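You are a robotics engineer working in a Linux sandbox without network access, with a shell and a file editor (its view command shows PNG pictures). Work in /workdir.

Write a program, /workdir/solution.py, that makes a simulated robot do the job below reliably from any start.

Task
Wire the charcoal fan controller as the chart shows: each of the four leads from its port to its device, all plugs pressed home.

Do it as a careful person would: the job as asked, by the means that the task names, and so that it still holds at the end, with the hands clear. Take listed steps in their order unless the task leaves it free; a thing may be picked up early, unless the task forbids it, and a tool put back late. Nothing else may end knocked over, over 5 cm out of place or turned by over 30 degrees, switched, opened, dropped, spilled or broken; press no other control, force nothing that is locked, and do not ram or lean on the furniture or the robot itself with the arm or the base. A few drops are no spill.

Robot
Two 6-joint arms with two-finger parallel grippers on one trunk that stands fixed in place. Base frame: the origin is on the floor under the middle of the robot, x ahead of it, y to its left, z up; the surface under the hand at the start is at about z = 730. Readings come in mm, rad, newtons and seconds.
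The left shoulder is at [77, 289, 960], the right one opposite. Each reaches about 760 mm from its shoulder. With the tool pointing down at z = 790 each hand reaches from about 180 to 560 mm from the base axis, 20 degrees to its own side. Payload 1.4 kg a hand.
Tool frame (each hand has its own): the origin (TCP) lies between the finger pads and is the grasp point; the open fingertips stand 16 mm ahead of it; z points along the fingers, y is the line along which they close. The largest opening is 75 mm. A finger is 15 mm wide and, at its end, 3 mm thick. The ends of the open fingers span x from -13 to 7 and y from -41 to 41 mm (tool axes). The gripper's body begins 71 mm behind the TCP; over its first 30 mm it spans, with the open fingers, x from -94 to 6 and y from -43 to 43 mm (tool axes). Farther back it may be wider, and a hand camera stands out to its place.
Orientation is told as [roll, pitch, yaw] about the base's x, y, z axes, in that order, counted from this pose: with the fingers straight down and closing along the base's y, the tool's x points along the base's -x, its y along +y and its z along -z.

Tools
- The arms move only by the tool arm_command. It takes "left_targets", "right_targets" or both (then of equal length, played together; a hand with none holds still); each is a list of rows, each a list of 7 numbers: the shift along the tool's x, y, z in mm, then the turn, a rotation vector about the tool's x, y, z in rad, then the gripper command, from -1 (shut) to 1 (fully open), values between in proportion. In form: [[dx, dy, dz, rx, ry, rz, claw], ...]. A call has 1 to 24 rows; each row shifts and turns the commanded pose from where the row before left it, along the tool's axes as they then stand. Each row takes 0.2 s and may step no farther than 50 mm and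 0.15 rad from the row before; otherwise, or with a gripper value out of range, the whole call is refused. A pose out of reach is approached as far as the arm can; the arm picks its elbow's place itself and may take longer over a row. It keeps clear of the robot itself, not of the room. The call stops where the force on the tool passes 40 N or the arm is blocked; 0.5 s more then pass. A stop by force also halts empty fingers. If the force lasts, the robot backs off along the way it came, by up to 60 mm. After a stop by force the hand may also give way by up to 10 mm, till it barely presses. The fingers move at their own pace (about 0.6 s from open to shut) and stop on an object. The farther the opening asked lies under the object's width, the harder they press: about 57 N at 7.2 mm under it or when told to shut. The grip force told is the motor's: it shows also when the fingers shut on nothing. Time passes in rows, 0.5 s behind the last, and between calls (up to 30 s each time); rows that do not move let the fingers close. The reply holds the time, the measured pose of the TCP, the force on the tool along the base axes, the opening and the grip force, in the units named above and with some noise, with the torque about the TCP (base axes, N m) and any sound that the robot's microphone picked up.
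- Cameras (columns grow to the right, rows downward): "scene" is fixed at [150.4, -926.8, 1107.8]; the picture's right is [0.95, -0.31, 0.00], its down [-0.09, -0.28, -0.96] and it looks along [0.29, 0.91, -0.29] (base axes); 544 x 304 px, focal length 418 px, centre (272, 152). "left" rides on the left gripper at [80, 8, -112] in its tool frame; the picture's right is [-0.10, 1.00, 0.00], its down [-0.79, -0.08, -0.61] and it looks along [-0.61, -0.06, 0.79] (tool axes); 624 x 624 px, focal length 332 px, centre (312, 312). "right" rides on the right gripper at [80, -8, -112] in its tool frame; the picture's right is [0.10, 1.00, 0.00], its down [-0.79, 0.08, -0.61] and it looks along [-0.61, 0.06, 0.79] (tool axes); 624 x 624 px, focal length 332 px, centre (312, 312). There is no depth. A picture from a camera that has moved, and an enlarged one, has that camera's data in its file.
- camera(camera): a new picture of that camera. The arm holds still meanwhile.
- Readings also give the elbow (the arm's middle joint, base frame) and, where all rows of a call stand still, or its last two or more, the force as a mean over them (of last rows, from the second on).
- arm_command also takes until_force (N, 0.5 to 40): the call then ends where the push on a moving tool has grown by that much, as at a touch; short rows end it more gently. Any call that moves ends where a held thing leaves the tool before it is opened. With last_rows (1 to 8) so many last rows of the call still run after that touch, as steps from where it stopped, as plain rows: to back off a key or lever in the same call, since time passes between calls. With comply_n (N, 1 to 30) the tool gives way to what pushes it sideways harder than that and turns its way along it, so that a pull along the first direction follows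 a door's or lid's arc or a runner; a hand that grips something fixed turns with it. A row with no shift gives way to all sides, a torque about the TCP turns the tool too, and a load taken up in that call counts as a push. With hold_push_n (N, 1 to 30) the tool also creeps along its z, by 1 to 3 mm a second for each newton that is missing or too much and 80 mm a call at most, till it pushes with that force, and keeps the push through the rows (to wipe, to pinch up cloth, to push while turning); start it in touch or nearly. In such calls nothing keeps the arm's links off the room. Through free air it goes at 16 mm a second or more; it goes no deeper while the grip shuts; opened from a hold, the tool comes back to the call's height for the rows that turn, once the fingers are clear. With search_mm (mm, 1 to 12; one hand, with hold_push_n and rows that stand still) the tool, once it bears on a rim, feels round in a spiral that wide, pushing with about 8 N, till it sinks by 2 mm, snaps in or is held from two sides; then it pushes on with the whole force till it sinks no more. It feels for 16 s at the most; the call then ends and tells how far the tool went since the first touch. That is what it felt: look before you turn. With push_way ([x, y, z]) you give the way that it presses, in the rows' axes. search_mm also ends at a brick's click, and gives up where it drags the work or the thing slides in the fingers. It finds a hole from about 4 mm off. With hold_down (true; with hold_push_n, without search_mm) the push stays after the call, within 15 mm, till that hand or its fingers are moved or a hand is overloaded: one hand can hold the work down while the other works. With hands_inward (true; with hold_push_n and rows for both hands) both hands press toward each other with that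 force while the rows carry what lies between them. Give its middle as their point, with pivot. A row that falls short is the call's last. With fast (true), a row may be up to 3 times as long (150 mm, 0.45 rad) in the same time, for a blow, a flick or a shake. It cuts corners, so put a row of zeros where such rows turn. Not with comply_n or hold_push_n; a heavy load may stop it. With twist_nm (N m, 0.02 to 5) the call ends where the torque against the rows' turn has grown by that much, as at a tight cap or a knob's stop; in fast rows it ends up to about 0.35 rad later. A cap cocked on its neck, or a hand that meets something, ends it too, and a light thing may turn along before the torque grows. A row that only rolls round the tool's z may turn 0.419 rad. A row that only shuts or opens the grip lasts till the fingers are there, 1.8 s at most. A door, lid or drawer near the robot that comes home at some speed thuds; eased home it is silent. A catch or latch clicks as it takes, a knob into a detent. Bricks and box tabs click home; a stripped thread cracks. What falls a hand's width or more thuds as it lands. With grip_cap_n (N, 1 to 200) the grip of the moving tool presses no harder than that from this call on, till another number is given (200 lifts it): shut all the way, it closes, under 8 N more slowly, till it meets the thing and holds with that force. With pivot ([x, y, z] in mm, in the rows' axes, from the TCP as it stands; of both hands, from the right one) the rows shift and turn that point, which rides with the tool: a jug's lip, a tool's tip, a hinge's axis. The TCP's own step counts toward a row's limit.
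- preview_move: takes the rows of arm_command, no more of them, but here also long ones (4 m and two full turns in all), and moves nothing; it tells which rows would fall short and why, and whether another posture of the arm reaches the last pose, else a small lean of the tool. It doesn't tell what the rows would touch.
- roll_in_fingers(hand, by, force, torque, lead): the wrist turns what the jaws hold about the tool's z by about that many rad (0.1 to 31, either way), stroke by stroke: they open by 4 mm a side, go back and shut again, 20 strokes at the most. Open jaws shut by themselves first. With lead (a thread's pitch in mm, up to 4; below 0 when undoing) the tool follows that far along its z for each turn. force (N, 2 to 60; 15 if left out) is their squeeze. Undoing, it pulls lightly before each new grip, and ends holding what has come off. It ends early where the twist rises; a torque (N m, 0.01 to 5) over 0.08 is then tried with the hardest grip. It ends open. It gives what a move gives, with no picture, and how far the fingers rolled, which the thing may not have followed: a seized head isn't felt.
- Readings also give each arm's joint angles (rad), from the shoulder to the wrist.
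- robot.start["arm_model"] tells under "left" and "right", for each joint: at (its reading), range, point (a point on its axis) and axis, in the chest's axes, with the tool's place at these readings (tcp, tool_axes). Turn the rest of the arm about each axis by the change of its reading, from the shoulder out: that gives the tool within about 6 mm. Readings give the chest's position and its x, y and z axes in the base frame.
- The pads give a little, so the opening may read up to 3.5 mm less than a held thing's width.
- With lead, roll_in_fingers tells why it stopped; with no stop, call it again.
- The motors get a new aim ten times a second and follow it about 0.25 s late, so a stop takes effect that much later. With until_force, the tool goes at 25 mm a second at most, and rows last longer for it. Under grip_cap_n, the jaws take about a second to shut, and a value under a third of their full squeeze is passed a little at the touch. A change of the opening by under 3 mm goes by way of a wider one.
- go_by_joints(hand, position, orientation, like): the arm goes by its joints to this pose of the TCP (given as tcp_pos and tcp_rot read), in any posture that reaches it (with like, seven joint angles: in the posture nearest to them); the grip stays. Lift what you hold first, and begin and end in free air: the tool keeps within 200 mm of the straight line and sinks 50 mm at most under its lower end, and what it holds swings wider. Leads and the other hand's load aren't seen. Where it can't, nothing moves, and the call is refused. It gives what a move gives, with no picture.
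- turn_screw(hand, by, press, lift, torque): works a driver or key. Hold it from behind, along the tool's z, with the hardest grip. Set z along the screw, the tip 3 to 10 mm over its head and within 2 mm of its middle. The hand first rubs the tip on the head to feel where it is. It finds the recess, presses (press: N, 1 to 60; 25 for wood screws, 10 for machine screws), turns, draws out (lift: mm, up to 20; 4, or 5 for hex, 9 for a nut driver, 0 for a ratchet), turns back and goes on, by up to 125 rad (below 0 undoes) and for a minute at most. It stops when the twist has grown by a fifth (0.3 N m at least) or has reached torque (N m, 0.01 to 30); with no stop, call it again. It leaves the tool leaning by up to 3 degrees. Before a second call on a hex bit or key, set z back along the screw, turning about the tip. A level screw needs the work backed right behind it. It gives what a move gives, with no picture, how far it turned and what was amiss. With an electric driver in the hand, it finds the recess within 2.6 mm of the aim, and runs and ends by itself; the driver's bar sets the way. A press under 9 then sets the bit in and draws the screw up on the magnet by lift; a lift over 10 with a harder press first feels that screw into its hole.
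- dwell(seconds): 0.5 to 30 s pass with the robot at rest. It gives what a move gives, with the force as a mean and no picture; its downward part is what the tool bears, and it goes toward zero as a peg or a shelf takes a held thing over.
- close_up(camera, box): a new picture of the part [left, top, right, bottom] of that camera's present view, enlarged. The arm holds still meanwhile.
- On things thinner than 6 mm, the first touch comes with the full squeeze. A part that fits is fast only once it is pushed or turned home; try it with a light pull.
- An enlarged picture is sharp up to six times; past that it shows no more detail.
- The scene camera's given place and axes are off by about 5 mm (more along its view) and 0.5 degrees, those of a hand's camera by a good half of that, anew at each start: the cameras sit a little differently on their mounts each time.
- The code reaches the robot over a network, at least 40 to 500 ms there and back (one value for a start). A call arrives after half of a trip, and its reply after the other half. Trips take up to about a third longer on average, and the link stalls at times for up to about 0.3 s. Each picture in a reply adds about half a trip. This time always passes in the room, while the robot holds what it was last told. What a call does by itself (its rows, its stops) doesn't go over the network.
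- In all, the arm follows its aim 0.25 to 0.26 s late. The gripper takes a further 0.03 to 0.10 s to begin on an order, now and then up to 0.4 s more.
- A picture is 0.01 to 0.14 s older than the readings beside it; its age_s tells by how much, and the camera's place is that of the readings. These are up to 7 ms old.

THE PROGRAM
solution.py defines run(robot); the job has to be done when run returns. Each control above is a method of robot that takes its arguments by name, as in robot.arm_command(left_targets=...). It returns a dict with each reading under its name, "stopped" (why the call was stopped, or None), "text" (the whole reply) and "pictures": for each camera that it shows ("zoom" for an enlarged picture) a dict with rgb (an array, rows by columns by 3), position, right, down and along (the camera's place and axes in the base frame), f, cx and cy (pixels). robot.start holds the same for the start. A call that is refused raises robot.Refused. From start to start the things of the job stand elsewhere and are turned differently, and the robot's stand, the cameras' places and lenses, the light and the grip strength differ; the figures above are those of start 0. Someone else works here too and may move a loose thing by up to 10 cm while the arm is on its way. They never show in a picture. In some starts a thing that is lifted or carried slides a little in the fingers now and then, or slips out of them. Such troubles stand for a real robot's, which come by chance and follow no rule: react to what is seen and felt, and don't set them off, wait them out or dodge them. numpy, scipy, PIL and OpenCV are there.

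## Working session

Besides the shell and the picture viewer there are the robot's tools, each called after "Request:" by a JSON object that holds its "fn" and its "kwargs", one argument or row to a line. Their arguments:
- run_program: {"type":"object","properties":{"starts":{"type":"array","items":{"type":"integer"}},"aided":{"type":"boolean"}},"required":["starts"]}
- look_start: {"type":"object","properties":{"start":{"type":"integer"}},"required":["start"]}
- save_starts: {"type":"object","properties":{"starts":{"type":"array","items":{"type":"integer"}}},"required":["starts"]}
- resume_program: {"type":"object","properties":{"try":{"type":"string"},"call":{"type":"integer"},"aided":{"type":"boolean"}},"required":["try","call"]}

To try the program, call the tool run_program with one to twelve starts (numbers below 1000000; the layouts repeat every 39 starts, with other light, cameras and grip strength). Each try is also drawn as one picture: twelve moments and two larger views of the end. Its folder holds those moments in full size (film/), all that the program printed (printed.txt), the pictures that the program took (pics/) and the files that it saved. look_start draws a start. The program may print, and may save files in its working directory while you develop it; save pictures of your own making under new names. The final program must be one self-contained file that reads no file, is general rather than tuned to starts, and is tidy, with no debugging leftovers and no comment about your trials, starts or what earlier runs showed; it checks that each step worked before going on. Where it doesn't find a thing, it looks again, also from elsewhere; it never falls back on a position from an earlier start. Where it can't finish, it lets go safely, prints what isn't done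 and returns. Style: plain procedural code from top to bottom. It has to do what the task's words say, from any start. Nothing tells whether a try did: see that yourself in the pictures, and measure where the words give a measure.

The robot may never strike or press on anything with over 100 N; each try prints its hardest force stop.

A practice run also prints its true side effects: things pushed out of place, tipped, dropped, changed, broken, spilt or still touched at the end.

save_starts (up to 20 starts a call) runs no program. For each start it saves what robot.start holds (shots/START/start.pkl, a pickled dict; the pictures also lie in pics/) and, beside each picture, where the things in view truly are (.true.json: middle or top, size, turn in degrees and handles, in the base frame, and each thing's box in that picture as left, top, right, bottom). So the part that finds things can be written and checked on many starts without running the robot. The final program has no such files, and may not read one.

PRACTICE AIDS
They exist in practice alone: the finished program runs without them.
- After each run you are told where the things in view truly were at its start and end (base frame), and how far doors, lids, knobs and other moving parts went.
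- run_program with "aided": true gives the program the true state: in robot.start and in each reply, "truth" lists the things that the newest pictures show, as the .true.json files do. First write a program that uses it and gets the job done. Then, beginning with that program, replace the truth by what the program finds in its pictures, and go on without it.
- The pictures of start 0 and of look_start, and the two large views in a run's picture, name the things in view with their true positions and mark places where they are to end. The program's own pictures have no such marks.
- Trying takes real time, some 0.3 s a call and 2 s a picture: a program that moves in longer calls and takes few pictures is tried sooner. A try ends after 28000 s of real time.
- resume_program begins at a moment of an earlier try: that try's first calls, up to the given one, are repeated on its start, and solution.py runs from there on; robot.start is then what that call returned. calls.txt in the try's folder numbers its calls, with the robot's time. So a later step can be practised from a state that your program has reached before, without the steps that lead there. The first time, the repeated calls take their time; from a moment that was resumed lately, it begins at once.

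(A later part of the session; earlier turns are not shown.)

```bash
cd /workdir; cat src/g_pick.py src/f_bench.py
```

```text
# ---------------------------------------------------------------- taking a plug from the table

def grip_point(tilt, radius):
    """Where in the tool the axis of a lying plug or cable belongs when the fingertips touch the table."""
    x = 1.5 if radius == PLUG_RADIUS else 4.5
    return np.array([x, 0, 16 - (radius - (6.5 - x) * np.sin(np.radians(tilt))) / np.cos(np.radians(tilt))])


def grasp_pose(place, axis, tilt, radius=PLUG_RADIUS):
    return tool_pose(place, bearing(axis), tilt, point=grip_point(tilt, radius))


def grasp_tilt(arm, bench, place, axis, tilts, radius=PLUG_RADIUS):
    """The first of these tilts at which the hand can grasp a thing that lies here, or None.
    Places beyond the devices are left alone, because the chart stands there."""
    if on_bench(bench, place)[0] > 268 or abs(wrap(bearing(axis) - azimuth(arm, place))) > 110:
        return None
    for tilt in tilts:
        pose = grasp_pose(place, axis, tilt, radius)
        if hand_fits(arm, bench, pose, 22) and reachable(arm, shifted(pose, UP * 70), 0.08):
            return tilt
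    return None


def touch_down(arm, pose, force):
    """Lower the fingertips on to the table at this pose and leave them resting there with this force."""
    move(arm, shifted(pose, UP * 15), step=20)
    settle(arm, shifted(pose, UP * 5), 1.5, tries=3)
    for depth in (5, 10, 15):
        step_to(arm, shifted(pose, -UP * depth), 6)
        if where(arm)[2, 3] > pose[2, 3] - depth + 3:
            break
    send(arm, [aim_for(arm, where(arm), -UP * force, FINGERTIP)])


def add_free_plugs(plugs, view, bench, colour, target):
    """Add the plugs of this colour that lie in view round the target, each confirmed in an enlarged picture."""
    guesses = [guess for guess in find_plugs(view, colour, bench.table, target, 330) if guess.score > 0.42
               and clearance(bench, np.linspace(middle_of(guess), view.camera[:3, 3], 100), needles=False) > 0]
    for guess in guesses[:4]:
        known = any(np.linalg.norm(middle_of(guess) - middle_of(plug)) < 22 for plug in plugs)
        if not known and len(plugs) < open_ends(bench, colour):
            close = shoot_at(view.arm, guess.rear, 130)
            plug = sight_lying(close, guess, bench.table)
            if plug and all(np.linalg.norm(middle_of(plug) - middle_of(other)) > (10 if other.view is view else 22) for other in plugs):
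                plug.room, plug.view = finger_room(close, plug), view
                plugs.append(plug)
    note("survey", colour, len(guesses), [(round(float(p.score), 2), on_bench(bench, p.rear)[:2].round(), round(bearing(p.axis)), int(p.room)) for p in plugs])


def table_views(arm, bench):
    """Pictures of this arm's side of the table from one place after another, each with the spot that it looks at."""
    for ahead, aside, yaw in ((210, 300, 0), (330, 280, -20), (60, 280, 0), (190, 110, -45), (-30, 200, -60), (150, -150, -50)):
        target = apply(bench.pose, [ahead, arm.side * aside, 0])
        if look_at(arm, target, 370, bearing(bench.ahead) + arm.side * yaw):
            yield shoot(arm), target


def survey(arm, bench, colour):
    """Look over the table for free plugs of this colour. Returns them, the handiest first, and the views taken."""
    plugs, views = [], []
    for view, target in table_views(arm, bench):
        views.append(view)
        add_free_plugs(plugs, view, bench, colour, target)
        if len(plugs) == open_ends(bench, colour) or plugs and len(views) > 1:
            break
    return sorted(plugs, key=lambda plug: abs(on_bench(bench, plug.rear)[1]) / 100 - min(plug.room, 22)), views


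def inner_first(arm, bench, colours):
    """The colours, that of the lead nearest to the equipment first, so that no lead is drawn across a loose one."""
    def distance_out(colour):
        aside = arm.side * on_bench(bench, map_lead(view, colour, bench.table, target).lead)[:, 1]
        note("inner", colour, (aside > 0).sum(), np.median(aside[aside > 0]))
        return np.median(aside[aside > 0]) if (aside > 0).sum() > 20 else np.inf

    for view, target in table_views(arm, bench):
        return sorted(colours, key=distance_out)
    return colours


def pick(arm, bench, plug, tilts):
    """Take a lying plug by its rear end. Returns it in the tool's frame, or None if the fingers have no room."""
    tilt = grasp_tilt(arm, bench, plug.foot, plug.axis, tilts)
    if tilt is None or plug.room < 12:
        return None
    arm.claw = claw_for(30)
    travel(arm, shifted(grasp_pose(plug.foot, plug.axis, tilt), UP * 70))
    view = shoot_at(arm, plug.rear, 220)
    plug = sight_lying(view, plug, bench.table)
    if plug is None:
        note("not seen")
        return None
    room, tilt = finger_room(view, plug), grasp_tilt(arm, bench, plug.foot, plug.axis, tilts)
    note("room", room, "tilt", tilt, on_bench(bench, plug.rear))
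    if room < 14 or tilt is None:
        return None
    opening = min(30, 2 * room - 8)
    arm.claw = claw_for(opening if hand_fits(arm, bench, grasp_pose(plug.foot, plug.axis, tilt), opening) else 22)
    for _ in range(4):
        touch_down(arm, grasp_pose(plug.foot, plug.axis, tilt), 0.5)
        view = shoot_at(arm, plug.rear, 130)
        plug = sight_lying(view, plug, apply(view.tool, FINGERTIP)[2]) or plug
        miss = apply(np.linalg.inv(view.tool), plug.foot) - grip_point(tilt, PLUG_RADIUS)
        note("down", miss, round(plug.score, 2), round(apply(view.tool, FINGERTIP)[2] - bench.table, 1), round(plug.rear[2] - plug.foot[2], 1))
        if -1.8 < miss[0] < 2.6 and abs(miss[1]) < 3.5:
            break
    if plug.rear[2] > plug.foot[2] + 2.5:
        settle(arm, shifted(where(arm), plug.rear - plug.foot))
    to_tool = np.linalg.inv(where(arm))
    set_grip(arm, 0, 10)
    if not 10 < arm.opening < 13:
        raise Trouble("the fingers did not close on the plug")
    move(arm, shifted(where(arm), UP * 20), step=10)
    set_grip(arm, 0)
    return SimpleNamespace(colour=plug.colour, rear=apply(to_tool, plug.rear) * [1, 0, 1],
                           axis=unit(to_tool[:3, :3] @ plug.axis * [1, 0, 1]),
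                           source=SimpleNamespace(colour=plug.colour, rear=plug.foot, axis=level(bearing(plug.axis))))


def holds_behind(bench, plug):
    """Places where this plug's lead can be taken, from the body back along the cable.
    Each has the way to the plug's nose, the length of cable up to the plug, and a cost."""
    view, colour = plug.view, plug.colour
    start = at_height(view, project(view, plug.rear - plug.axis * BOOT_LENGTH), bench.table + CABLE_RADIUS)
    path = trace_cable(view, colour, start, bearing(-plug.axis), anchors_of(bench, colour))
    parts = [(PLUG_RADIUS, middle_of(plug)[None], level(bearing(plug.axis))[None], [-BODY_LENGTH / 2])]
    if len(path) > 4:
        parts.append((CABLE_RADIUS, path[2:-2], unit(path[:-4] - path[4:]), BOOT_LENGTH + 4 * np.arange(2, len(path) - 2)))
    return [SimpleNamespace(colour=colour, radius=radius, place=place, way=way, behind=behind, cost=behind / 120 - 3 * quality)
            for radius, places, ways, lengths in parts
            for place, way, behind, quality in zip(places, ways, lengths, pinch_quality(view, colour, places, ways, radius))
            if quality > 0.08]


def holds_anywhere(view, bench, colour):
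    """Places where the cable of a plug that does not show can be taken, the farther from its seated end the cheaper."""
    places, holds = map_lead(view, colour, bench.table, at_height(view, [312, 160], bench.table)).lead[::4][:2000], []
    if len(places):
        ways = level(np.arange(-90, 90, 15))
        qualities = pinch_quality(view, colour, np.repeat(places, len(ways), 0), np.tile(ways, (len(places), 1)), CABLE_RADIUS)
        for place, quality in zip(places, qualities.reshape(len(places), -1)):
            slack = min([np.linalg.norm(place - anchor) for anchor in anchors_of(bench, colour)] + [300])
            if quality.max() > 0.3:
                holds.append(SimpleNamespace(colour=colour, radius=CABLE_RADIUS, place=place, way=ways[quality.argmax()],
                                             behind=110.0, cost=6 - slack / 100 - 3 * quality.max()))
    return holds


def free_spot(arm, bench, view, hold, behind, swing, tilts):
    """The hand's pose, and the plug's heading, that lay the plug in the roomiest place on this arm's side; or None.
    With a `swing` the plug lies on the camera's side of the fingers and can only be turned that far from the arm."""
    plan, spots = map_lead(view, hold.colour, bench.table, apply(bench.pose, [150, arm.side * 290, 0])), []
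    for ahead, aside in itertools.product(range(60, 221, 40), range(170, 421, 25)):
        spot = apply(bench.pose, [ahead, arm.side * aside, PLUG_RADIUS])
        heading = level(azimuth(arm, spot) + swing) if swing else bench.ahead
        cells = np.round(([spot + heading * step for step in range(-40, 100, 10)] - plan.points[0, 0])[:, :2] / 1.5)
        room = plan.room[tuple(np.clip(cells, 0, np.array(plan.room.shape) - 1).astype(int).T)].min()
        strain = sum(max(0, np.linalg.norm(spot - heading * behind - anchor) + hold.behind + 130 - LEAD_LENGTH)
                     for anchor in anchors_of(bench, hold.colour))
        spots.append((min(room, 45) - strain - abs(ahead - 150) / 15 - abs(aside - 290) / 15, spot, heading))
    for _, spot, heading in sorted(spots, key=lambda entry: -entry[0]):
        end = grasp_pose(spot - heading * behind + UP * (hold.radius - 2), -heading if swing else heading, 12, hold.radius)
        if grasp_tilt(arm, bench, spot + heading * 25, heading, tilts) is not None and hand_fits(arm, bench, end, 22):
            note("  spot", on_bench(bench, spot)[:2])
            return end, heading
    return None


def pinch(arm, bench, hold, way, tilt):
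    """Take the lead near this hold in a light grip. Returns whether it is held."""
    arm.claw = claw_for(2 * hold.radius + 17)
    travel(arm, shifted(grasp_pose(hold.place, way, tilt, hold.radius), UP * 60))
    along, aside, angle = np.array(list(itertools.product(range(-16, 17, 4), range(-16, 17), range(-40, 41, 8)))).T
    places, ways = hold.place + np.outer(along, way) + np.outer(aside, np.cross(UP, way)), level(bearing(way) + angle)
    qualities = pinch_quality(shoot_at(arm, hold.place, 220), hold.colour, places, ways, hold.radius)
    best = (qualities * (1 - np.abs(along) / 80 - np.abs(aside) / 40 - np.abs(angle) / 300)).argmax()
    opening = 2 * hold.radius + np.interp(qualities[best], [0.55, 0.9], [7, 17])
    poses = [grasp_pose(places[best], heading, tilt, hold.radius) for heading in (ways[best], way)]
    poses = [pose for pose in poses if hand_fits(arm, bench, pose, opening, 2)]
    note("  aim", round(float(qualities[best]), 2), along[best], aside[best], angle[best], len(poses))
    if qualities[best] < 0.15 or not poses:
        return False
    arm.claw = claw_for(opening)
    touch_down(arm, poses[0], 1.5)
    set_grip(arm, 2 * CABLE_RADIUS - 1.2, 200 if hold.radius == CABLE_RADIUS else 10)
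    take_reply(arm, arm.robot.dwell(seconds=0.8))
    note("pinched", arm.opening, arm.reply[arm.name + "_finger_force"])
    if arm.reply[arm.name + "_finger_force"] > 2.5:
        return True
    set_grip(arm, opening)
    return False


def draw_to(arm, bench, end, heading, height):
    """Carry the pinched lead to this pose at a height, the last stretch backward so that the plug trails, and let go."""
    lifted = within_reach(arm, shifted(where(arm), UP * height))
    starts = [shifted(end, heading * run + UP * (height - 10)) for run in (110, 80, 50, 20, 0)]
    start = next((pose for pose in starts if hand_fits(arm, bench, pose, 4) and on_bench(bench, pose[:3, 3])[0] < 230), end)
    if lifted is None:
        raise Trouble("the lead cannot be lifted")
    move(arm, lifted, step=12)
    between = [shifted(lifted, (start - lifted)[:3, 3] * part) for part in np.linspace(0, 1, 8)]
    if all(hand_fits(arm, bench, pose, 4) for pose in between) and start[:3, 1] @ lifted[:3, 1] > -0.5:
        move(arm, start, step=20)
    else:
        travel(arm, start, 20)
    move(arm, shifted(end, UP * 10), end, step=15)
    note("  laid", arm.opening, arm.reply[arm.name + "_finger_force"])
    let_go(arm, 30)


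def fetch(arm, bench, view, holds, tilts, tried, high):
    """Take the lead at the best of these holds that is not yet tried and bring its plug to a free place within reach,
    along the table or lifted `high`. Returns whether the lead was moved."""
    misses = 0
    for hold in sorted(holds, key=lambda hold: hold.cost):
        if any(np.linalg.norm(hold.place - place) < 14 for place in tried):
            continue
        for way in (hold.way, -hold.way):
            tilt = grasp_tilt(arm, bench, hold.place, way, (6, 14, 22, 30), hold.radius)
            if tilt is not None:
                break
        else:
            continue
        tried.append(hold.place)
        swing = 78 * np.sign(wrap(bearing(hold.way) - azimuth(arm, hold.place))) * (way @ hold.way < 0)
        note("fetch", on_bench(bench, hold.place)[:2], round(bearing(way)), tilt, hold.behind, swing, round(hold.cost, 2))
        goal = free_spot(arm, bench, view, hold, min(hold.behind, 100 if swing else 180), swing, tilts)
        try:
            if goal and pinch(arm, bench, hold, way, tilt):
                draw_to(arm, bench, *goal, 35 + np.clip(0.7 * hold.behind, 0, 100 if high or swing else 35))
                return True
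        except Trouble:     # the lead has slipped from the fingers on the way
            let_go(arm, 30)
            return True
        misses += 1
        if misses == 3:
            break
    return False


def take_plug(arm, bench, colour, tilts, shift_first):
    """Find a free plug of this colour and take it.
    Plugs that cannot be taken as they lie, now or once the other end is seated, are first drawn into the open."""
    tried, later = [], SimpleNamespace(**{**vars(bench), "seated": bench.seated | {(colour, "device")}})

    def fetch_one(plugs):
        holds = [hold for plug in plugs for hold in holds_behind(bench, plug)]
        return fetch(arm, bench, views[0], holds, tilts, tried, attempt > 2)

    for attempt in range(7):
        plugs, views = survey(arm, bench, colour)
        awkward = [plug for plug in plugs if grasp_tilt(arm, later, plug.foot, plug.axis, tilts) is None]
        if not views or attempt < 2 and fetch_one(plugs if shift_first and not attempt else awkward):
            continue
        for plug in plugs:
            held = pick(arm, bench, plug, tilts)
            if held:
                return held
        if not fetch_one(plugs):
            holds = [hold for view in views for hold in holds_anywhere(view, bench, colour)]
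            if not fetch(arm, bench, views[0], holds, tilts, tried, True) and attempt:
                break
    raise Trouble("no plug could be taken")


def put_down(arm, held):
    """Lay a held plug back where it was taken: set its pin on the table and let it swing down in a loose grip."""
    source, length = held.source, BODY_LENGTH + PIN_LENGTH[held.colour]
    slope = np.radians(np.clip(90 - 35 + lean_of(held), 0, 85))
    poses = [tool_pose(tip_of(source) + length * (UP * np.sin(angle) - source.axis * np.cos(angle)) + UP * (2 - 10 * np.sin(angle)),
                       bearing(source.axis), 35, point=held.rear) for angle in np.linspace(slope, 0, 5)]
    shift = within_reach(arm, shifted(poses[0], UP * 10))
    if shift is None:
        raise Trouble("the plug cannot be laid down")
    travel(arm, shift, 25)
    set_grip(arm, 0, 3)
    move(arm, *[shifted(pose, (shift - poses[0])[:3, 3] * [1, 1, 0]) for pose in poses], step=8)


# ---------------------------------------------------------------- the equipment as obstacles

def make_bench(sockets):
    """The equipment's frame: its origin on the table under the row of ports, x toward the devices."""
    ports = np.array([sockets[colour, "port"] for colour in COLOURS])
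    ahead = unit(np.cross(ports[0] - ports[3], UP))
    ahead *= np.sign((sockets["red", "device"] - ports[0]) @ ahead)
    pose = frame(np.array([ahead, np.cross(UP, ahead), UP]).T, ports.mean(0) - UP * CONTROLLER_HEIGHT)
    return SimpleNamespace(sockets=sockets, pose=pose, ahead=ahead, left=pose[:3, 1], table=pose[2, 3],
                           seated=set(), felt=set())


def on_bench(bench, points):
    return apply(np.linalg.inv(bench.pose), points)


def clearance(bench, points, controller=True, needles=True):
    """The least distance from these points to the boxes and the seated plugs."""
    solids = [(*CONTROLLER_BOX, CONTROLLER_HEIGHT)] if controller else []
    for (colour, end), socket in bench.sockets.items():
        x, y, top = on_bench(bench, socket)
        if end == "device":
            solids += [(x + near, x + far, y + right, y + left, top)
                       for near, far, right, left in DEVICE_BOXES[colour] + NEEDLE_BOXES[colour] * needles]
        if (colour, end) in bench.seated:
            solids.append((x - 7, x + 7, y - 7, y + 7, top + BODY_LENGTH + BOOT_LENGTH + 12))
    x, y, z = on_bench(bench, points).T[..., None]
    near, far, right, left, top = np.array(solids).T
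    gaps = np.maximum([np.maximum(near - x, x - far), np.maximum(right - y, y - left), z - top], 0)
    return np.linalg.norm(gaps, axis=0).min()


def anchors_of(bench, colour):
    """The sockets in which this lead is seated."""
    return [bench.sockets[key] for key in bench.seated if key[0] == colour]


def open_ends(bench, colour):
    return 2 - len(anchors_of(bench, colour))


def hand_fits(arm, bench, pose, opening, margin=5.0, controller=True):
    """Whether the arm reaches this pose with the hand clear of the equipment."""
    return clearance(bench, apply(pose, hand_points(opening)), controller) > margin and reachable(arm, pose, 0.08)


def azimuth(arm, place):
    return bearing(place - arm.point[0])
```

```bash
cd /workdir; cat src/e_plug.py src/c_pic.py
```

```text
# ---------------------------------------------------------------- seeing plugs and cables

def colour_map(view, colour, on_wood=True):
    """How much each pixel looks like a lead of this colour, from 0 to 1."""
    wide = view.f < 600
    rgb = (cv2.GaussianBlur(view.rgb, (0, 0), 0.6 if wide else 1.2) + 2) / np.median(view.arm.whites, 0)
    red, green, blue = np.moveaxis(rgb / rgb.sum(-1, keepdims=True), -1, 0)
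    if colour == "red":
        likeness = np.minimum(0.33 - green, red - 0.40) / 0.13
    elif colour == "yellow":
        likeness = np.minimum((green - blue - 0.13) / 0.15, (green - 0.34) / 0.04)
    elif colour == "blue":
        likeness = (blue - red) / 0.25
    elif wide:      # thin black things blur into the table, so they are judged against what is round them
        ground = cv2.medianBlur(view.rgb.astype(np.uint8), 45) / np.median(view.arm.whites, 0)
        darker = 1 - rgb / (ground + 0.02)
        likeness = np.minimum.reduce([(darker[..., 0] - 0.14) / 0.42, (darker[..., 2] + 0.04) / 0.15,
                                      (green - 0.28) / 0.03])
    else:           # what is very dark is black, whatever colour it mirrors
        likeness = np.maximum(np.minimum((0.58 - rgb[..., 0]) / 0.28, (0.15 - np.abs(red - blue)) / 0.09),
                              (0.31 - rgb.max(-1)) / 0.07)
    if colour == "black" and on_wood:       # the sheen on a black plug is grey, which wood is not
        likeness = np.maximum(likeness, np.minimum.reduce([(0.82 - rgb[..., 0]) / 0.2, (0.115 - np.abs(red - blue)) / 0.06,
                                                           (green - 0.29) / 0.03]))
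    return np.clip(likeness, 0, 1).astype(np.float32)


def outline(eye, rear, axis):
    """Points on the silhouettes of plugs, and the outward normals there. `rear` is the middle of the body's back."""
    rear, axis = rear[..., None, :], axis[..., None, :]
    sight = unit(rear + axis * BODY_LENGTH / 2 - eye)
    across = unit(np.cross(axis, sight))
    onward = np.cross(sight, across)
    facing = (axis * sight).sum(-1, keepdims=True)
    rim = np.cross(across, axis) * np.sign((np.cross(across, axis) * onward).sum(-1, keepdims=True))
    points, normals = [], []
    for sign in (1, -1):
        for stations, radii in ((np.linspace(2.5, BODY_LENGTH - 1, 12), np.full(12, PLUG_RADIUS)),
                                (np.linspace(-8.5, -4.5, 4), np.linspace(2.9, 3.4, 4))):
            points.append(rear + axis * stations[:, None] + sign * across * radii[:, None])
            normals.append(sign * across + 0 * points[-1])
        for station, radius, way, angles in ((BODY_LENGTH, PLUG_RADIUS - 0.1, 1, np.radians([20, 32, 44, 55, 65, 80])),
                                             (0.0, 5.3, -1, np.radians([22, 35])),
                                             (-BOOT_LENGTH, 2.75, -1, np.radians([30, 38]))):
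            cos, sin = np.cos(angles)[:, None], np.sin(angles)[:, None]
            points.append(rear + axis * station + radius * (sign * across * cos + way * rim * sin))
            normals.append(unit(sign * across * cos * np.abs(facing) + way * onward * sin))
    return np.concatenate(points, -2), np.concatenate(normals, -2)


def outline_scores(view, likeness, clear, rears, axes, reach):
    """For each proposed plug, how well its silhouette parts the colour from the rest, up to 1."""
    scores = []
    for first in range(0, len(rears), 8000):
        points, normals = outline(view.camera[:3, 3], rears[first:first + 8000], axes[first:first + 8000])
        inner, outer = points - normals * reach, points + normals * reach
        weight = sample(view, clear, inner) * sample(view, clear, outer)
        step = sample(view, likeness, inner) - sample(view, likeness, outer)
        scores.append((step * weight).sum(1) / np.maximum(weight.sum(1), 0.7 * weight.shape[1]))
    return np.concatenate(scores)


def resting_height(pitch):
    """How high the middle of a plug's rear is when the plug rests on its nose at this pitch in radians."""
    return PLUG_RADIUS * np.cos(pitch) + BODY_LENGTH * np.maximum(np.sin(pitch), 0) + 12 * np.maximum(pitch - 0.33, 0)


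def find_plugs(view, colour, table, centre, reach, pitches=(0,)):
    """Plugs of a colour that rest on the table within reach of a place, the best first, each as score, rear and axis."""
    likeness, clear = colour_map(view, colour), clear_of_hand(view)
    points = grid(centre[:2] - reach, centre[:2] + reach, table + PLUG_RADIUS, 1.5)
    own = cv2.morphologyEx((sample(view, likeness * clear, points) > 0.5).astype(np.uint8), cv2.MORPH_CLOSE, disc(3))
    depth = 1.5 * cv2.distanceTransform(own, cv2.DIST_L2, 5)
    widest = cv2.dilate(depth, np.ones((5, 5), np.uint8))
    middles = points[(depth > 4.4) & (depth > widest - 1.6) & (cv2.dilate(depth, np.ones((13, 13), np.uint8)) < 13)]
    if not len(middles):
        return []
    index, heading, pitch = np.array(list(itertools.product(range(len(middles)), range(0, 360, 8), pitches))).T
    heading, pitch = np.radians(heading), np.radians(pitch)
    axes = np.c_[np.cos(heading) * np.cos(pitch), np.sin(heading) * np.cos(pitch), -np.sin(pitch)]
    heights = table + resting_height(pitch) + axes[:, 2] * BODY_LENGTH / 2
    rears = at_height(view, project(view, middles[index]), heights[:, None]) - axes * BODY_LENGTH / 2
    scores, plugs = outline_scores(view, likeness, clear, rears, axes, 1.9) - 0.05 * pitch, []
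    while scores.max() > 0.35:
        best = scores.argmax()
        plugs.append(SimpleNamespace(colour=colour, score=scores[best], rear=rears[best], axis=axes[best]))
        scores[(np.linalg.norm(middles - middles[index[best]], axis=1) < 11)[index]] = 0
    return plugs


def fit_plug(view, likeness, clear, plug, doubts):
    """Fit a plug's silhouette to the edges in a close view. `doubts` maps rear and axis to weighted prior errors."""
    eye, rear, axis = view.camera[:3, 3], plug.rear, plug.axis
    sideways = np.linalg.svd(axis[None])[2][1:]
    rgb = cv2.GaussianBlur(view.rgb, (0, 0), 1.0)

    def placed(x):
        return plug.rear + x[:3], unit(plug.axis + x[3:5] @ sideways / 20)

    x = np.zeros(6)     # shift, turn, and how much wider than it is the plug appears
    for reach in (2.2, 1.2, 0.6):
        points, normals = outline(eye, rear, axis)
        steps = np.arange(-reach - 0.5, reach + 0.5, 0.05)
        line = points[:, None] + normals[:, None] * steps[:, None]
        like = sample(view, likeness, line)
        slope = np.linalg.norm(np.gradient(cv2.blur(sample(view, rgb, line), (3, 1)), axis=1), axis=-1)[:, 10:-10]
        drop = np.clip(like[:, :-20] - like[:, 20:], 0, 1) * sample(view, clear, line)[:, 20:]
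        peak, each = (slope * drop).argmax(1), np.arange(len(points))
        near = np.abs(np.arange(slope.shape[1]) - peak[:, None]) <= 4
        shift = (near * slope ** 3 * steps[10:-10]).sum(1) / ((near * slope ** 3).sum(1) + 1e-9)
        edges, found = unit(points + normals * shift[:, None] - eye), drop[each, peak] > 0.35

        def gaps(x):
            model = outline(eye, *placed(x))[0] - eye
            return (((edges * np.linalg.norm(model, axis=1, keepdims=True) - model) * normals).sum(1) - x[5]) * found

        def misfit(x):
            miss = gaps(x) / (0.15 * reach)
            return np.r_[miss / np.sqrt(1 + (miss / 2.5) ** 2), x[5] / 0.06, doubts(*placed(x))]

        x = least_squares(misfit, x, diff_step=None, x_scale=1.0, max_nfev=30).x
        rear, axis = placed(x)
    visible = sample(view, clear, (points + normals * 0.5)[None])[0] > 0.5
    score = (found & (np.abs(gaps(x)) < 0.35)).sum() / max(visible.sum(), 0.5 * len(points))
    return SimpleNamespace(colour=plug.colour, rear=rear, axis=axis, score=score)


def sight_lying(view, plug, table):
    """The plug that rests near this one, measured in a close view, or None.
    Its cable may prop it up; `foot` is where its rear would be if it lay flat."""
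    likeness, clear, found, least = colour_map(view, plug.colour), clear_of_hand(view), None, 0.55
    for pitches, play in (((0,), 0.02), ((8, 16, 26, 38), 0.3)):
        seen = [other for other in find_plugs(view, plug.colour, table, plug.rear, 45, pitches) if other.score > 0.45]
        if seen:
            best = max(seen, key=lambda other: other.score - np.linalg.norm(other.rear - plug.rear) / 80)
            fitted = fit_plug(view, likeness, clear, best, lambda rear, axis: [
                (rear[2] - table - resting_height(-np.arcsin(axis[2]))) / 0.8, axis[2] / play])
            fitted.foot = fitted.rear - UP * any(pitches) * max(0, fitted.rear[2] - table - PLUG_RADIUS)
            if fitted.score > least:
                found, least = fitted, fitted.score + 0.08
        if least > 0.98:
            break
    return found


def other_leads(view, *colours):
    """How much each pixel looks like a lead of none of these colours."""
    return np.max([colour_map(view, other, False) for other in COLOURS if other not in colours], 0)


def sight_held(view, held, spread, slip=4.0):
    """The plug between the fingers, in the tool's frame, or None.
    It is sought within `spread` degrees of `held`, from which it may have slipped by about `slip` mm."""
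    likeness = colour_map(view, held.colour, False)
    clear = clear_of_hand(view, 0.0) * cv2.erode(np.float32(other_leads(view, held.colour, "black") < 0.7), disc(9))
    tries = np.array(list(itertools.product(np.arange(-6, 6.1, 1.5), (-1, 0, 1), (-3, 0, 3),
                                            np.radians(np.arange(-spread, spread + 1, 3)))))
    rears = apply(view.tool, held.rear + tries[:, :3])
    axes = turn(tries[:, 3:] * [0, 1, 0]) @ held.axis @ view.tool[:3, :3].T
    scores = outline_scores(view, likeness, clear, rears, axes, 1.0)
    best = (scores - 0.002 * (tries[:, :3] ** 2).sum(1)).argmax()
    to_tool = np.linalg.inv(view.tool)

    def doubts(rear, axis):
        return np.r_[(apply(to_tool, rear) - held.rear) / [slip, 0.7, slip],
                     (axis @ view.tool[:3, :3] - held.axis) / [spread / 200, 0.03, spread / 200]]

    plug = fit_plug(view, likeness, clear, SimpleNamespace(colour=held.colour, rear=rears[best], axis=axes[best]), doubts)
    plug.rear, plug.axis = apply(to_tool, plug.rear), plug.axis @ view.tool[:3, :3]
    return plug if plug.score > 0.55 else None


def sight_collar(view, colour, socket):
    """The socket's middle, found by the near half of its ring while a plug may stand in it; or None."""
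    own = colour_map(view, colour, False) * clear_of_hand(view)
    centres = grid(socket[:2] - 8, socket[:2] + 8, socket[2], 0.25).reshape(-1, 1, 3)
    spokes = level(bearing(view.camera[:3, 3] - socket) + np.arange(-110, 111, 10))
    scores = sum(sign * sample(view, own, centres + radius * spokes).mean(1)
                 for sign, radii in ((1, (8.0, 9.4, 10.2)), (-1, (10.9, 11.7, 13.0))) for radius in radii) / 3
    scores -= 0.003 * ((centres[:, 0] - socket) ** 2).sum(1)
    note("    collar", round(float(scores.max()), 2), centres[scores.argmax(), 0] - socket)
    return centres[scores.argmax(), 0] if scores.max() > 0.4 else None


def sight_gap(view, colour, socket):
    """How far a plug stands off its socket, at the least and at the most, judged by what shows between it and the ring."""
    centre, toward = sight_collar(view, colour, socket), view.camera[:3, 3] - socket
    slant, way = np.linalg.norm(toward[:2]) / toward[2], level(bearing(toward))
    if centre is None or slant < 0.5:
        return 0.0, np.inf
    along, aside = np.meshgrid(np.arange(1, 7.5, 0.1), np.linspace(-2.4, 2.4, 5))
    points = centre + along[..., None] * way + aside[..., None] * np.cross(UP, way)
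    own, other, clear = (sample(view, image, points)
                         for image in (colour_map(view, colour, False), other_leads(view, colour), clear_of_hand(view)))
    bare, not_plug = (own < 0.4) & (other < 0.9) & (clear > 0.5), own * clear < 0.4
    return tuple(np.median(0.1 * shown.sum(1)) / slant for shown in (bare, not_plug))


def cable_shows(view, colour, socket):
    """Whether another lead shows on the ring of this socket."""
    ring = socket + np.multiply.outer([5, 7.5, 10], level(np.arange(0, 360, 10)))
    return (sample(view, other_leads(view, colour) * clear_of_hand(view), ring) > 0.9).mean() > 0.03


def middle_of(plug):
    return plug.rear + plug.axis * BODY_LENGTH / 2


def tip_of(plug):
    return plug.rear + plug.axis * (BODY_LENGTH + PIN_LENGTH[plug.colour])


def lean_of(held):
    return np.degrees(np.arctan2(held.axis[0], held.axis[2]))


def bare_table(view):
    """1 where the picture shows nothing but the table's wood."""
    rgb = (cv2.GaussianBlur(view.rgb, (0, 0), 0.7 if view.f < 600 else 1.5) + 2) / np.median(view.arm.whites, 0)
    seen = clear_of_hand(view)
    light, tint = rgb.sum(-1), rgb / rgb.sum(-1, keepdims=True)
    warm = (seen > 0) & (np.abs(tint[..., 0] - tint[..., 2] - 0.17) < 0.08)
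    if not warm.any():
        return 0 * seen
    return seen * (np.linalg.norm(tint - np.median(tint[warm], 0), axis=-1) < 0.06) * (light > 0.4 * np.median(light[warm]))


def disc(diameter):
    return cv2.getStructuringElement(cv2.MORPH_ELLIPSE, (diameter, diameter))


def finger_room(view, plug):
    """How far from the plug's axis the nearest other thing lies at the place where the fingers are to close."""
    along, aside = np.meshgrid(np.arange(-8, 14, 0.75), np.arange(-60, 60, 0.75))
    way = level(bearing(plug.axis))
    points = plug.rear - 2 * UP + along[..., None] * way + aside[..., None] * np.cross(UP, way)
    taken = (sample(view, clear_of_hand(view) - bare_table(view), points) > 0.5).astype(np.uint8)
    return np.abs(aside[(cv2.morphologyEx(taken, cv2.MORPH_OPEN, disc(3)) > 0) & (np.abs(aside) > 10)]).min(initial=60)


def map_lead(view, colour, table, centre):
    """A plan of the table round `centre`: its points, the distance to anything on it, and where this colour's lead lies free."""
    points = grid(centre[:2] - 330, centre[:2] + 330, table + CABLE_RADIUS, 1.5)
    own = (sample(view, colour_map(view, colour) * clear_of_hand(view), points) > 0.4).astype(np.uint8)
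    lead = own & (1 - cv2.dilate(cv2.morphologyEx(own, cv2.MORPH_OPEN, disc(15)), disc(9)))
    taken = (sample(view, bare_table(view), points) < 0.5).astype(np.uint8)
    room, from_others = (1.5 * cv2.distanceTransform(1 - cv2.morphologyEx(mask, cv2.MORPH_OPEN, np.ones((2, 2))), cv2.DIST_L2, 5)
                         for mask in (taken | lead, taken & (1 - cv2.dilate(lead, disc(5)))))
    return SimpleNamespace(points=points, room=room, lead=points[(lead > 0) & (from_others > 10)])


def trace_cable(view, colour, start, heading, anchors):
    """Follow a cable from a point, through crossings and behind what hides it, but not to its seated end.
    Returns its points, 4 mm apart."""
    likeness = np.minimum(2 * colour_map(view, colour), 1) * clear_of_hand(view)
    for anchor in anchors:
        cv2.circle(likeness, project(view, anchor + UP * 40).astype(int).tolist(), 22, -1.0, -1)
    bends = np.array([-22, -13, -7, -3, 0, 3, 7, 13, 22])
    paths, headings, scores, best = start[None, None], np.array([heading]), np.zeros(1), (0, start[None])
    for weight in 0.95 ** np.arange(70):
        parents = np.repeat(np.arange(len(paths)), len(bends))
        headings = (headings[:, None] + bends).ravel()
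        ends = paths[parents, -1] + 4 * level(headings)
        on, left, right = sample(view, likeness, ends + np.multiply.outer([0, 7, -7], level(headings + 90)), cv2.BORDER_REPLICATE)
        gains = on - 0.3 * np.minimum(left, right).clip(0) - 0.25 - np.tile(bends / 22, len(paths)) ** 2
        scores = scores[parents] + weight * gains
        order = np.argsort(-scores)
        cells = np.round(np.c_[ends[:, :2] / 2, headings / 8])[order]
        kept = order[np.sort(np.unique(cells, axis=0, return_index=True)[1])[:600]]
        paths = np.concatenate([paths[parents[kept]], ends[kept, None]], 1)
        headings, scores = headings[kept], scores[kept]
        if scores[0] > best[0]:
            best = scores[0], paths[0]
    return best[1]


def pinch_quality(view, colour, places, ways, radius):
    """For each place, how surely one strand of this colour runs along the way there with bare table on both sides.
    Up to 0.5 there is room for the fingertips alone, at 1 for open fingers."""
    def mean_over(image, offsets):
        along, aside = (steps.reshape(-1, 1) for steps in np.meshgrid(np.linspace(-8, 8, 7), np.outer([1, -1], offsets)))
        return sample(view, image, places[:, None] + ways[:, None] * along + np.cross(UP, ways)[:, None] * aside).mean(1)

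    own, bare = colour_map(view, colour) * clear_of_hand(view), bare_table(view)
    single = mean_over(own, [0, 0.6 * radius]) * (1 - mean_over(own, [radius + 1.8])) ** 2
    near, far = (mean_over(bare, radius + np.array(offsets)) ** 3 for offsets in ((3.5, 5, 6.5), (9, 11.5, 14)))
    return single * near * (1 + far) / 2


# ---------------------------------------------------------------- pictures

def told_camera(picture):
    axes = Rotation.from_matrix(np.array([picture["right"], picture["down"], picture["along"]]).T)
    return frame(axes.as_matrix(), picture["position"])


def shoot(arm, box=None):
    """A picture of the hand camera, or of a part of its view, with the calibrated poses of camera and tool."""
    if box is None:
        picture = arm.robot.camera(camera=arm.name)["pictures"][arm.name]
    else:
        picture = arm.robot.close_up(camera=arm.name, box=[int(edge) for edge in box])["pictures"]["zoom"]
    q = inverse(arm, told_camera(picture) @ np.linalg.inv(arm.told_mount))
    view = SimpleNamespace(arm=arm, q=arm.q if q is None else q, opening=arm.opening, f=picture["f"],
                           rgb=picture["rgb"].astype(np.float32),
                           centre=np.array([picture["cx"], picture["cy"]]) - 0.5)
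    place_view(view)
    return view


def place_view(view):
    view.tool = calibrated(view.arm, view.q)
    view.camera = view.tool @ view.arm.mount


def project(view, points):
    local = (np.asarray(points, float) - view.camera[:3, 3]) @ view.camera[:3, :3]
    return view.centre + view.f * local[..., :2] / np.maximum(local[..., 2:], 1.0)


def rays(view, pixels):
    flat = (np.asarray(pixels, float) - view.centre) / view.f
    return unit(np.concatenate([flat, np.ones_like(flat[..., :1])], -1) @ view.camera[:3, :3].T)


def at_height(view, pixels, height):
    ray = rays(view, pixels)
    return view.camera[:3, 3] + ray * (height - view.camera[2, 3]) / ray[..., 2:]


def sample(view, image, points, border=cv2.BORDER_CONSTANT):
    """The image's values at a two-dimensional array of points in space; by default zero outside the picture."""
    pixels = project(view, points).astype(np.float32)
    return cv2.remap(image, pixels[..., 0], pixels[..., 1], cv2.INTER_LINEAR, borderMode=border)


def clear_of_hand(view, margin=1.5):
    """1 where the picture shows the room, 0 where it shows the hand itself."""
    mask = np.ones(view.rgb.shape[:2], np.float32)
    hulls = [hull * [1, sign, 1] + [0, sign * view.opening / 2, 0] for hull in FINGER_HULLS for sign in (1, -1)]
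    hulls.append(np.array([[x, y, z] for x in (8, -90) for y in (-150, 150) for z in (-58, -100)]))
    for hull in hulls:
        outline = cv2.convexHull(project(view, apply(view.tool, hull)).astype(np.float32))
        cv2.fillConvexPoly(mask, np.round(outline).astype(np.int32), 0)
    size = 2 * int(round(margin * view.f / 140)) + 1
    return cv2.erode(mask, np.ones((size, size), np.uint8))


def grid(low, high, height, pitch=1.0):
    x, y = np.meshgrid(np.arange(low[0], high[0], pitch), np.arange(low[1], high[1], pitch), indexing="ij")
    return np.stack([x, y, np.full_like(x, height)], -1)


def view_pose(target, yaw, tilt, roll, distance):
    """A pose from which the hand camera has the target in the part of its view that the fingers leave free."""
    return tool_pose(target, yaw, tilt, roll, point=np.array([80, 0, -112]) + distance * np.array([-0.33, 0, 0.94]))


def shoot_at(arm, places, span):
    """An enlarged picture round one or more places, at least `span` pixels of the whole view wide."""
    camera = SimpleNamespace(camera=where(arm) @ arm.mount, f=arm.f, centre=np.array([312, 312]))
    pixels = project(camera, np.reshape(places, (-1, 3)))
    span = int(np.clip(np.ptp(pixels, axis=0).max() + 50, span, 300))
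    corner = np.clip((pixels.min(0) + pixels.max(0) - span) / 2, 0, 624 - span)
    return shoot(arm, [*corner, *(corner + span)])


def look_at(arm, target, distance, yaw, tilts=(-10, 0, 10, 20, 30)):
    """Bring the hand camera to look at a place, with the first tilt that is in reach. Returns whether it could."""
    for tilt in tilts:
        pose = within_reach(arm, view_pose(target, yaw, tilt, 0, distance), 90 if tilt == tilts[-1] else 15)
        if pose is not None and pose[0, 3] > 230:
            travel(arm, pose)
            return True
    return False
```

```bash
cd /workdir; cat src/d_ring.py; cat build.sh; ls dev | tr '\n' ' '; cat dev/t42.py; cat dev/y2* 2>/dev/null | head -60
```

```text
# ---------------------------------------------------------------- sockets and calibration

def band(inner, outer):
    span = np.arange(-np.ceil(outer) - 1, np.ceil(outer) + 2)
    radius = np.hypot(span[:, None], span)
    kernel = np.clip(radius - inner + 0.5, 0, 1) * np.clip(outer - radius + 0.5, 0, 1)
    return (kernel / kernel.sum()).astype(np.float32)


def name_colour(ring, ground):
    red, green, _ = ring / (ground + 1)
    if ring[2] > 1.25 * ring[0]:
        return "blue"
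    if green > 0.67:
        return "yellow"
    return "red" if red > 1.4 * green else "black"


def trace_ring(view, centre, roundness=0.0):
    """Fit a level ring to its two edges; `share` tells how much of them was found, `roundness` holds it in shape."""
    angles = np.linspace(0, 2 * np.pi, 48, endpoint=False)
    spokes = np.stack([np.cos(angles), np.sin(angles), 0 * angles], -1)
    radii, scale, each = np.arange(0, 16, 0.25), 1.0, np.arange(len(angles))
    terms = np.c_[np.tile(np.c_[spokes[:, :2], np.cos(2 * angles), np.sin(2 * angles)], (2, 1)),
                  np.repeat(np.eye(2), len(angles), 0)]
    shape = roundness * np.array([[0, 0, 1, 0, 0, 0], [0, 0, 0, 1, 0, 0], [0, 0, 0, 0, 1, -np.divide(*RING_RADII)]])
    for _ in range(3):
        polar = sample(view, view.rgb, centre + spokes[:, None] * radii[:, None] * scale)
        profile = np.median(polar, 0)
        colour, ground = profile[(radii > 7.6) & (radii < 9.4)].mean(0), profile[(radii > 12.5) & (radii < 14)].mean(0)
        slope = np.gradient(cv2.GaussianBlur(polar @ (colour - ground), (0, 0), sigmaX=2, sigmaY=0.1), axis=1)
        edges = []
        for rise, low, high in ((slope, 4.0, 8.5), (-slope, 8.5, 13.5)):
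            peak = np.where((radii > low) & (radii < high), rise, 0).argmax(1).clip(1, len(radii) - 2)
            before, at, after = rise[each, peak - 1], rise[each, peak], rise[each, peak + 1]
            edges.append(radii[peak] + 0.125 * np.clip((before - after) / (before - 2 * at + after - 1e-9), -2, 2))
        edges, weight = np.concatenate(edges) * scale, np.ones(2 * len(angles))
        for _ in range(6):
            fit = np.linalg.lstsq(np.r_[terms * weight[:, None], shape], np.r_[edges * weight, 0, 0, 0], rcond=None)[0]
            miss = edges - terms @ fit
            weight = 1 / (1 + (miss / 0.25) ** 2)
        centre = centre + [fit[0], fit[1], 0]
        scale = np.clip((fit[4] + fit[5]) / sum(RING_RADII), 0.7, 1.4)
    is_ring = abs(fit[4] / fit[5] - RING_RADII[0] / RING_RADII[1]) < 0.07
    return SimpleNamespace(centre=centre, scale=scale, colour=name_colour(colour, ground), ground=ground,
                           share=is_ring * np.mean(np.abs(miss) < 0.4))


def find_rings(view):
    """The socket rings in a picture, each as colour and pixel."""
    points = grid((150, -400), (680, 400), SOCKET_Z)
    image = np.log(sample(view, view.rgb, points) + 12)
    score = np.zeros(points.shape[:2], np.float32)
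    for scale in (0.87, 1.0, 1.15):
        inside, ring, outside = (cv2.filter2D(image, -1, band(a * scale, b * scale))
                                 for a, b in ((3.5, 5.2), (7.6, 9.8), (12.2, 13.8)))
        spread = np.maximum(cv2.filter2D(image ** 2, -1, band(7.6 * scale, 9.8 * scale)) - ring ** 2, 0).sum(-1)
        score = np.maximum(score, np.maximum(((ring - inside) * (ring - outside)).sum(-1), 0) / (spread + 0.004))
    score *= cv2.erode(sample(view, clear_of_hand(view), points), np.ones((23, 23), np.uint8))
    rings = []
    for point in points[(score > 5) & (score == cv2.dilate(score, np.ones((15, 15), np.uint8)))]:
        ring = trace_ring(view, point)
        if ring.share > 0.8:
            rings.append((ring.colour, project(view, ring.centre)))
            view.arm.whites.append(ring.ground)
    return rings


def sight_socket(view, place):
    """The socket near `place` as this close view shows it, its distance taken from the ring's size; or None."""
    starts = [place + [x, y, 0] for x in (0, -3, 3) for y in (0, -3, 3)]
    ring = max((trace_ring(view, start, 20.0) for start in starts), key=lambda ring: ring.share)
    eye = view.camera[:3, 3]
    centre = eye + (ring.centre - eye) / ring.scale
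    return centre if ring.share > 0.55 and np.linalg.norm(centre - place) < 9 else None


def group_rings(views):
    """Rough places of the sockets by (colour, end): the ports are the four in a row, the devices the others."""
    seen = [[(colour, at_height(view, pixel, SOCKET_Z)) for colour, pixel in view.rings] for view in views]
    rows = []
    for rings in seen:
        for row in itertools.product(*[[place for c, place in rings if c == colour] for colour in COLOURS]):
            spread = np.linalg.svd(row - np.mean(row, 0))[1]
            if spread[0] < 110 and spread[1] < 5:
                rows.append(row)
    if not rows:
        return {}
    sockets = {(colour, "port"): place for colour, place in zip(COLOURS, np.median(rows, 0))}
    for colour in COLOURS:
        places = np.array([place for rings in seen for c, place in rings
                           if c == colour and np.linalg.norm(place - sockets[colour, "port"]) > 75])
        if len(places):
            near = np.linalg.norm(places[:, None] - places, axis=-1) < 45
            if near.sum(1).max() >= 3:
                sockets[colour, "device"] = np.median(places[near[near.sum(1).argmax()]], 0)
    return sockets


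def adjust(arms, views, sockets, gate):
    """Fit joint offsets, camera mounts and the sockets' places to all rings seen within `gate` mm of a socket."""
    keys = list(sockets)
    ports = [k for k, key in enumerate(keys) if key[1] == "port"]
    sightings = np.array([(v, k, *(pixel - view.centre) / view.f) for v, view in enumerate(views)
                          for colour, pixel in view.rings for k, key in enumerate(keys) if key[0] == colour
                          and np.linalg.norm(at_height(view, pixel, sockets[key][2]) - sockets[key]) < gate])
    view_index, key_index = sightings[:, :2].astype(int).T
    own = [np.array([view.arm is arm for view in views]) for arm in arms]
    angles = np.array([view.q for view in views])

    def use(x):
        for arm, (offset, lens, base) in zip(arms, x[:36].reshape(2, 3, 6)):
            arm.offset = offset / 1000
            arm.mount = arm.told_mount @ frame(turn(lens[3:] / 1000), lens[:3])
            arm.base = frame(turn(base[3:] / 1000), base[:3] + arm.point[0] - turn(base[3:] / 1000) @ arm.point[0])
        return x[36:36 + 3 * len(keys)].reshape(-1, 3), x[36 + 3 * len(keys):].reshape(-1, 6)

    def misfit(x):
        places, play = use(x)
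        cameras, fingertips = np.zeros((len(views), 4, 4)), []
        for arm, mine in zip(arms, own):
            tools = calibrated(arm, angles[mine] + play[mine] / 1000)
            cameras[mine] = tools @ arm.mount
            fingertips.append((tools - forward(arm, angles[mine]))[:, :3, 3].mean(0))
        cameras = cameras[view_index]
        local = np.einsum("ni,nij->nj", places[key_index] - cameras[:, :3, 3], cameras[:, :3, :3])
        miss = (local[:, :2] / local[:, 2:] - sightings[:, 2:]).ravel() / 0.0004
        return np.r_[miss / (1 + (miss / 3) ** 2) ** 0.25, (x[:36].reshape(2, 3, 6) / MODEL_DOUBT).ravel(),
                     np.ravel(fingertips) / 5, play.ravel() / 2, np.diff(places[ports, 2]) / 0.05]

    guess = np.r_[np.zeros(36), np.ravel(list(sockets.values())), np.zeros(6 * len(views))]
    places, _ = use(least_squares(misfit, guess, max_nfev=40).x)
    for view in views:
        place_view(view)
    return dict(zip(keys, places))


def look_for_rings(arm, pose, views):
    pose = within_reach(arm, pose)
    if pose is not None and pose[2, 3] > TABLE_Z + 110:
        move(arm, pose, pose, pose)
        views.append(shoot(arm))
        views[-1].rings = find_rings(views[-1])


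def calibrate(arms):
    """Look at the sockets from many sides. Corrects the arms' models and returns the sockets' places."""
    views, sockets = [], {}
    for ahead, aside in ((400, 30), (400, -30), (470, 110), (470, -110), (330, 110), (330, -110)):
        arm = arms[aside < 0]
        look_for_rings(arm, view_pose([ahead, aside, SOCKET_Z], -arm.side * 15, 12, 0, 340), views)
        sockets = group_rings(views)
        if sockets:
            break
        park(arm)
    else:
        raise Trouble("the controller was not found")
    middle = np.mean([sockets[colour, "port"] for colour in COLOURS], 0) + [80, 0, 0]
    for extra in (0, 50):
        for arm in sorted(arms, key=lambda other: other is not views[-1].arm):
            for aside, yaw, tilt, roll, distance in ((110, 0, 5, -10, 330), (70, -10, 25, 10, 290),
                                                     (90, 40, 25, -12, 300), (10, 85, 15, 10, 280),
                                                     (60, 85, 0, -10, 320), (0, 40, 5, 12, 320), (100, 15, 15, 0, 260)):
                look_for_rings(arm, view_pose(middle + [extra / 2, arm.side * aside, 0], -arm.side * yaw, tilt,
                                              arm.side * roll, distance + extra), views)
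            park(arm)
        sockets = group_rings(views)
        if len(sockets) == 8:
            return adjust(arms, views, adjust(arms, views, sockets, 50), 4)
    raise Trouble("not all sockets were found")
#!/bin/bash
# build.sh [tail]  -> solution.py ; without a tail the note() lines are dropped
cd /workdir; cat src/*.py > dev/sol.py; echo -e "\n\ndef note(*a):\n    print(*a)" >> dev/sol.py
if [ -n "$1" ]; then cat src/*.py dev/devlog.py dev/$1.py > solution.py; else cat src/*.py | grep -v '^ *note(' > solution.py; fi
python -m py_compile solution.py
ba.py ba0left.pkl ba0right.pkl ba7left.pkl ba7right.pkl ba9left.pkl ba9right.pkl base.py devlog.py e.py e1.py e10.py e11.py e12.py e13.py e2.py e3.py e4.py e5.py e6.py e7.py e8.py e9.py ed.py fingers.py held.pkl kin.py km.py km2.py km3.py lag.py lint.py lying.pkl nt.sh nt2.sh old_hand.py plot.py pnp.py pnp016.pkl rep.py ring.py ring2.py rings016.pkl sheet.py sheet2.py sol.py src_021 src_023 src_024 src_025 src_026 t1.py t10.py t11.py t12.py t13.py t14.py t15.py t16.py t17.py t18.py t19.py t2.py t20.py t21.py t22.py t23.py t24.py t25.py t26.py t27.py t28.py t29.py t3.py t30.py t31.py t32.py t33.py t34.py t35.py t36.py t37.py t38.py t39.py t4.py t40.py t41.py t42.py t43.py t5.py t6.py t7.py t8.py t9.py tile.py tr.py tri0.py x1.py x2.py x3.py y1.py y2.py from rep import *
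import sol,re,glob,sys
log=[]; sol.note=lambda *a: log.append(a)
for run in sys.argv[1:]:
    run='/workdir/runs/'+run
    arms,bench,cal,views=pickle.load(open(run+'/views.pkl','rb')); V={v.i:v for v in views}; out=[]; rev=False
    for l in open(run+'/notes.txt'):
        if ' == ' in l: key=tuple(re.findall(r"'(\w+)'",l)[:2]); rev=False
        if ' review ' in l: rev=True; keys=[tuple(k) for k in re.findall(r"\('(\w+)', '(\w+)'\)",l)]
        if ' gap ' in l:
            if rev: key=keys.pop(0)
            v=V[int(l.split()[0])]; v.rgb=v.rgb.astype(np.float32); s=bench.sockets[key]
            g=sight_gap(v,key[0],s)
            if g[1]>1.3: out.append('%d%s%s%s:%.1f/%.1f'%(v.i,'R' if rev else '',key[0][:3],key[1][0],*g))
    print(run[-2:],*out)
_run = run; _R = [None]; _F = open('notes.txt', 'w')
def note(*a):
    print(_R[0].n, *a, file=_F); _F.flush()
_mb = make_bench
def make_bench(s):
    b = _mb(s); _R.append(b); return b
def run(robot):
    robot = _R[0] = Logged(robot); t0 = time.time(); _run(robot); note('real', round(time.time() - t0))
class Cap(BaseException): pass
_tr = take_reply
def take_reply(arm, reply):
    _tr(arm, reply)
    if reply['time'] > 1500: raise Cap()
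_run2 = run
def print(*a, **k):
    import builtins
    if 'file' in k: return builtins.print(*a, **k)
    note('PRINT', *a)
    if str(a[0]).startswith('No'): builtins.print(*a)
def run(robot):
    try: _run2(robot)
    except Cap: note('CAP'); import builtins; builtins.print('CAP', sorted(set(_R[1].sockets) - _R[1].seated))
_review = review; _done = []
def review(arms, bench):
    ok = _review(arms, bench)
    if ok and len(bench.seated) == 8 and not _done and max(a.reply['time'] for a in arms) < 1000:
        _done.append(1); note('FORCED')
        rng = np.random.default_rng(int(arms[0].reply['time'] * 10))
        for end in ('port', 'device'):
            key = (COLOURS[rng.integers(4)], end); arm = [a for a in arms if key[0] in a.colours][0]
            note('==', key, 'forced')
            succeeds(press_again, arm, bench, key); empty_hand(arm); withdraw(park, arm)
        ok = _review(arms, bench)
    return ok
```

```bash
cd /workdir/dev; cat rep.py; cat t14.py; ls ../runs | tr '\n' ' '; ls ../shots | wc -l; cat t39.py | head -40
```

```text
import pickle,numpy as np,cv2,sys,os
from sol import *
np.set_printoptions(precision=1,suppress=True,linewidth=200)
def load(run):
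    L=[]; f=open(f'/workdir/runs/{run}/calls.pkl','rb')
    while True:
        try: L.append(pickle.load(f))
        except Exception: return L
class Replay:
    def __init__(s,run): s.L=load(run); s.start=s.L[0][2]; s.i=0; s.Refused=RuntimeError; s.truth=s.start.get('truth',[])
    def __getattr__(s,name):
        def f(**kw):
            s.i+=1; n,k,r=s.L[s.i]; assert n==name,(n,name,s.i)
            if r.get('truth'): s.truth=r['truth']
            return r
        return f
def sheet(ims,cols,size,name='t',labels=None):
    out=[]
    for k,im in enumerate(ims):
        im=np.clip(im,0,255).astype(np.uint8)
        if im.ndim==2: im=np.dstack([im]*3)
        s=size/max(im.shape[:2]); im=cv2.resize(im[:,:,::-1],None,fx=s,fy=s,interpolation=cv2.INTER_AREA if s<1 else cv2.INTER_CUBIC)
        cv2.putText(im,str(labels[k] if labels else k),(4,16),0,.55,(255,0,255),1); out.append(im)
    H=max(i.shape[0] for i in out);W=max(i.shape[1] for i in out)
    out=[cv2.copyMakeBorder(i,0,H-i.shape[0],0,W-i.shape[1],0) for i in out]
    while len(out)%cols: out.append(out[0]*0)
    cv2.imwrite(f'/workdir/view/{name}.png',np.vstack([np.hstack(out[i:i+cols]) for i in range(0,len(out),cols)]))
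def pics(run): return [(i,list(r['pictures'].values())[0]['rgb']) for i,(n,k,r) in enumerate(load(run)) if n in('camera','close_up')]
# cache calibrated survey views with truth
from rep import *
import sol,sys
def cache(run):
    R=Replay(run); arms=[make_arm(R,n) for n in ('left','right')]
    views=[]; 
    allp=[(i,n,k,r) for i,(n,k,r) in enumerate(R.L) if n in('camera','close_up')]
    ncal=int(open(f'/workdir/runs/{run}/notes.txt').readline().split()[0])
    op={'left':75,'right':75}; out=[]
    class One:
        def camera(s,**k): return s.r
        def close_up(s,**k): return s.r
    one=One()
    for a in arms: a.robot=one
    for i,(n,k,r) in enumerate(R.L):
        if 'left_opening' in r:
            for a in arms: a.opening=r[a.name+'_opening']
        if n in('camera','close_up'):
            arm=arms[k['camera']=='right']; one.r=r
            v=shoot(arm,k.get('box')); v.i=i; v.truth=r.get('truth',[]); v.kind=n
            if i<=ncal: v.rings=find_rings(v); views.append(v)
            else: v.rgb=v.rgb.astype(np.uint8); out.append(v)
        if i==ncal:
            s=group_rings(views); s=adjust(arms,views,adjust(arms,views,s,50),4); bench=make_bench(s)
    for a in arms: a.robot=None; a.reply=None
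    for v in views: v.rgb=v.rgb.astype(np.uint8)
    pickle.dump((arms,bench,views,out),open(f'/workdir/runs/{run}/views.pkl','wb'))
    print(run,bench.pose[:3,3],len(out))
if __name__=='__main__':
    for run in sys.argv[1:]: cache(run)
020_start0 021_start0 021_start1 021_start25 021_start35 022_start0 023_start0 023_start1 023_start13 023_start17 023_start18 023_start23 023_start25 023_start35 023_start36 023_start38 023_start6 023_start8 024_start13 024_start17 024_start18 024_start2 024_start23 024_start25 024_start3 024_start36 024_start38 024_start4 024_start5 024_start8 025_start1 025_start10 025_start11 025_start13 025_start14 025_start15 025_start16 025_start18 025_start19 025_start2 025_start25 025_start4 026_start10 026_start15 026_start20 026_start21 026_start22 026_start24 026_start26 026_start27 026_start28 026_start29 026_start30 026_start31 40
from rep import *
import sys
ims=[];labs=[]
for a in sys.argv[3:]:
    run,ids=a.split(':'); P=dict(pics(run))
    for i in map(int,ids.split(',')):
        k=min(P,key=lambda k:abs(k-i)); ims.append(P[k]); labs.append('%s %d'%(run[9:],k))
sheet(ims,int(sys.argv[1]),int(sys.argv[2]),labels=labs)
```

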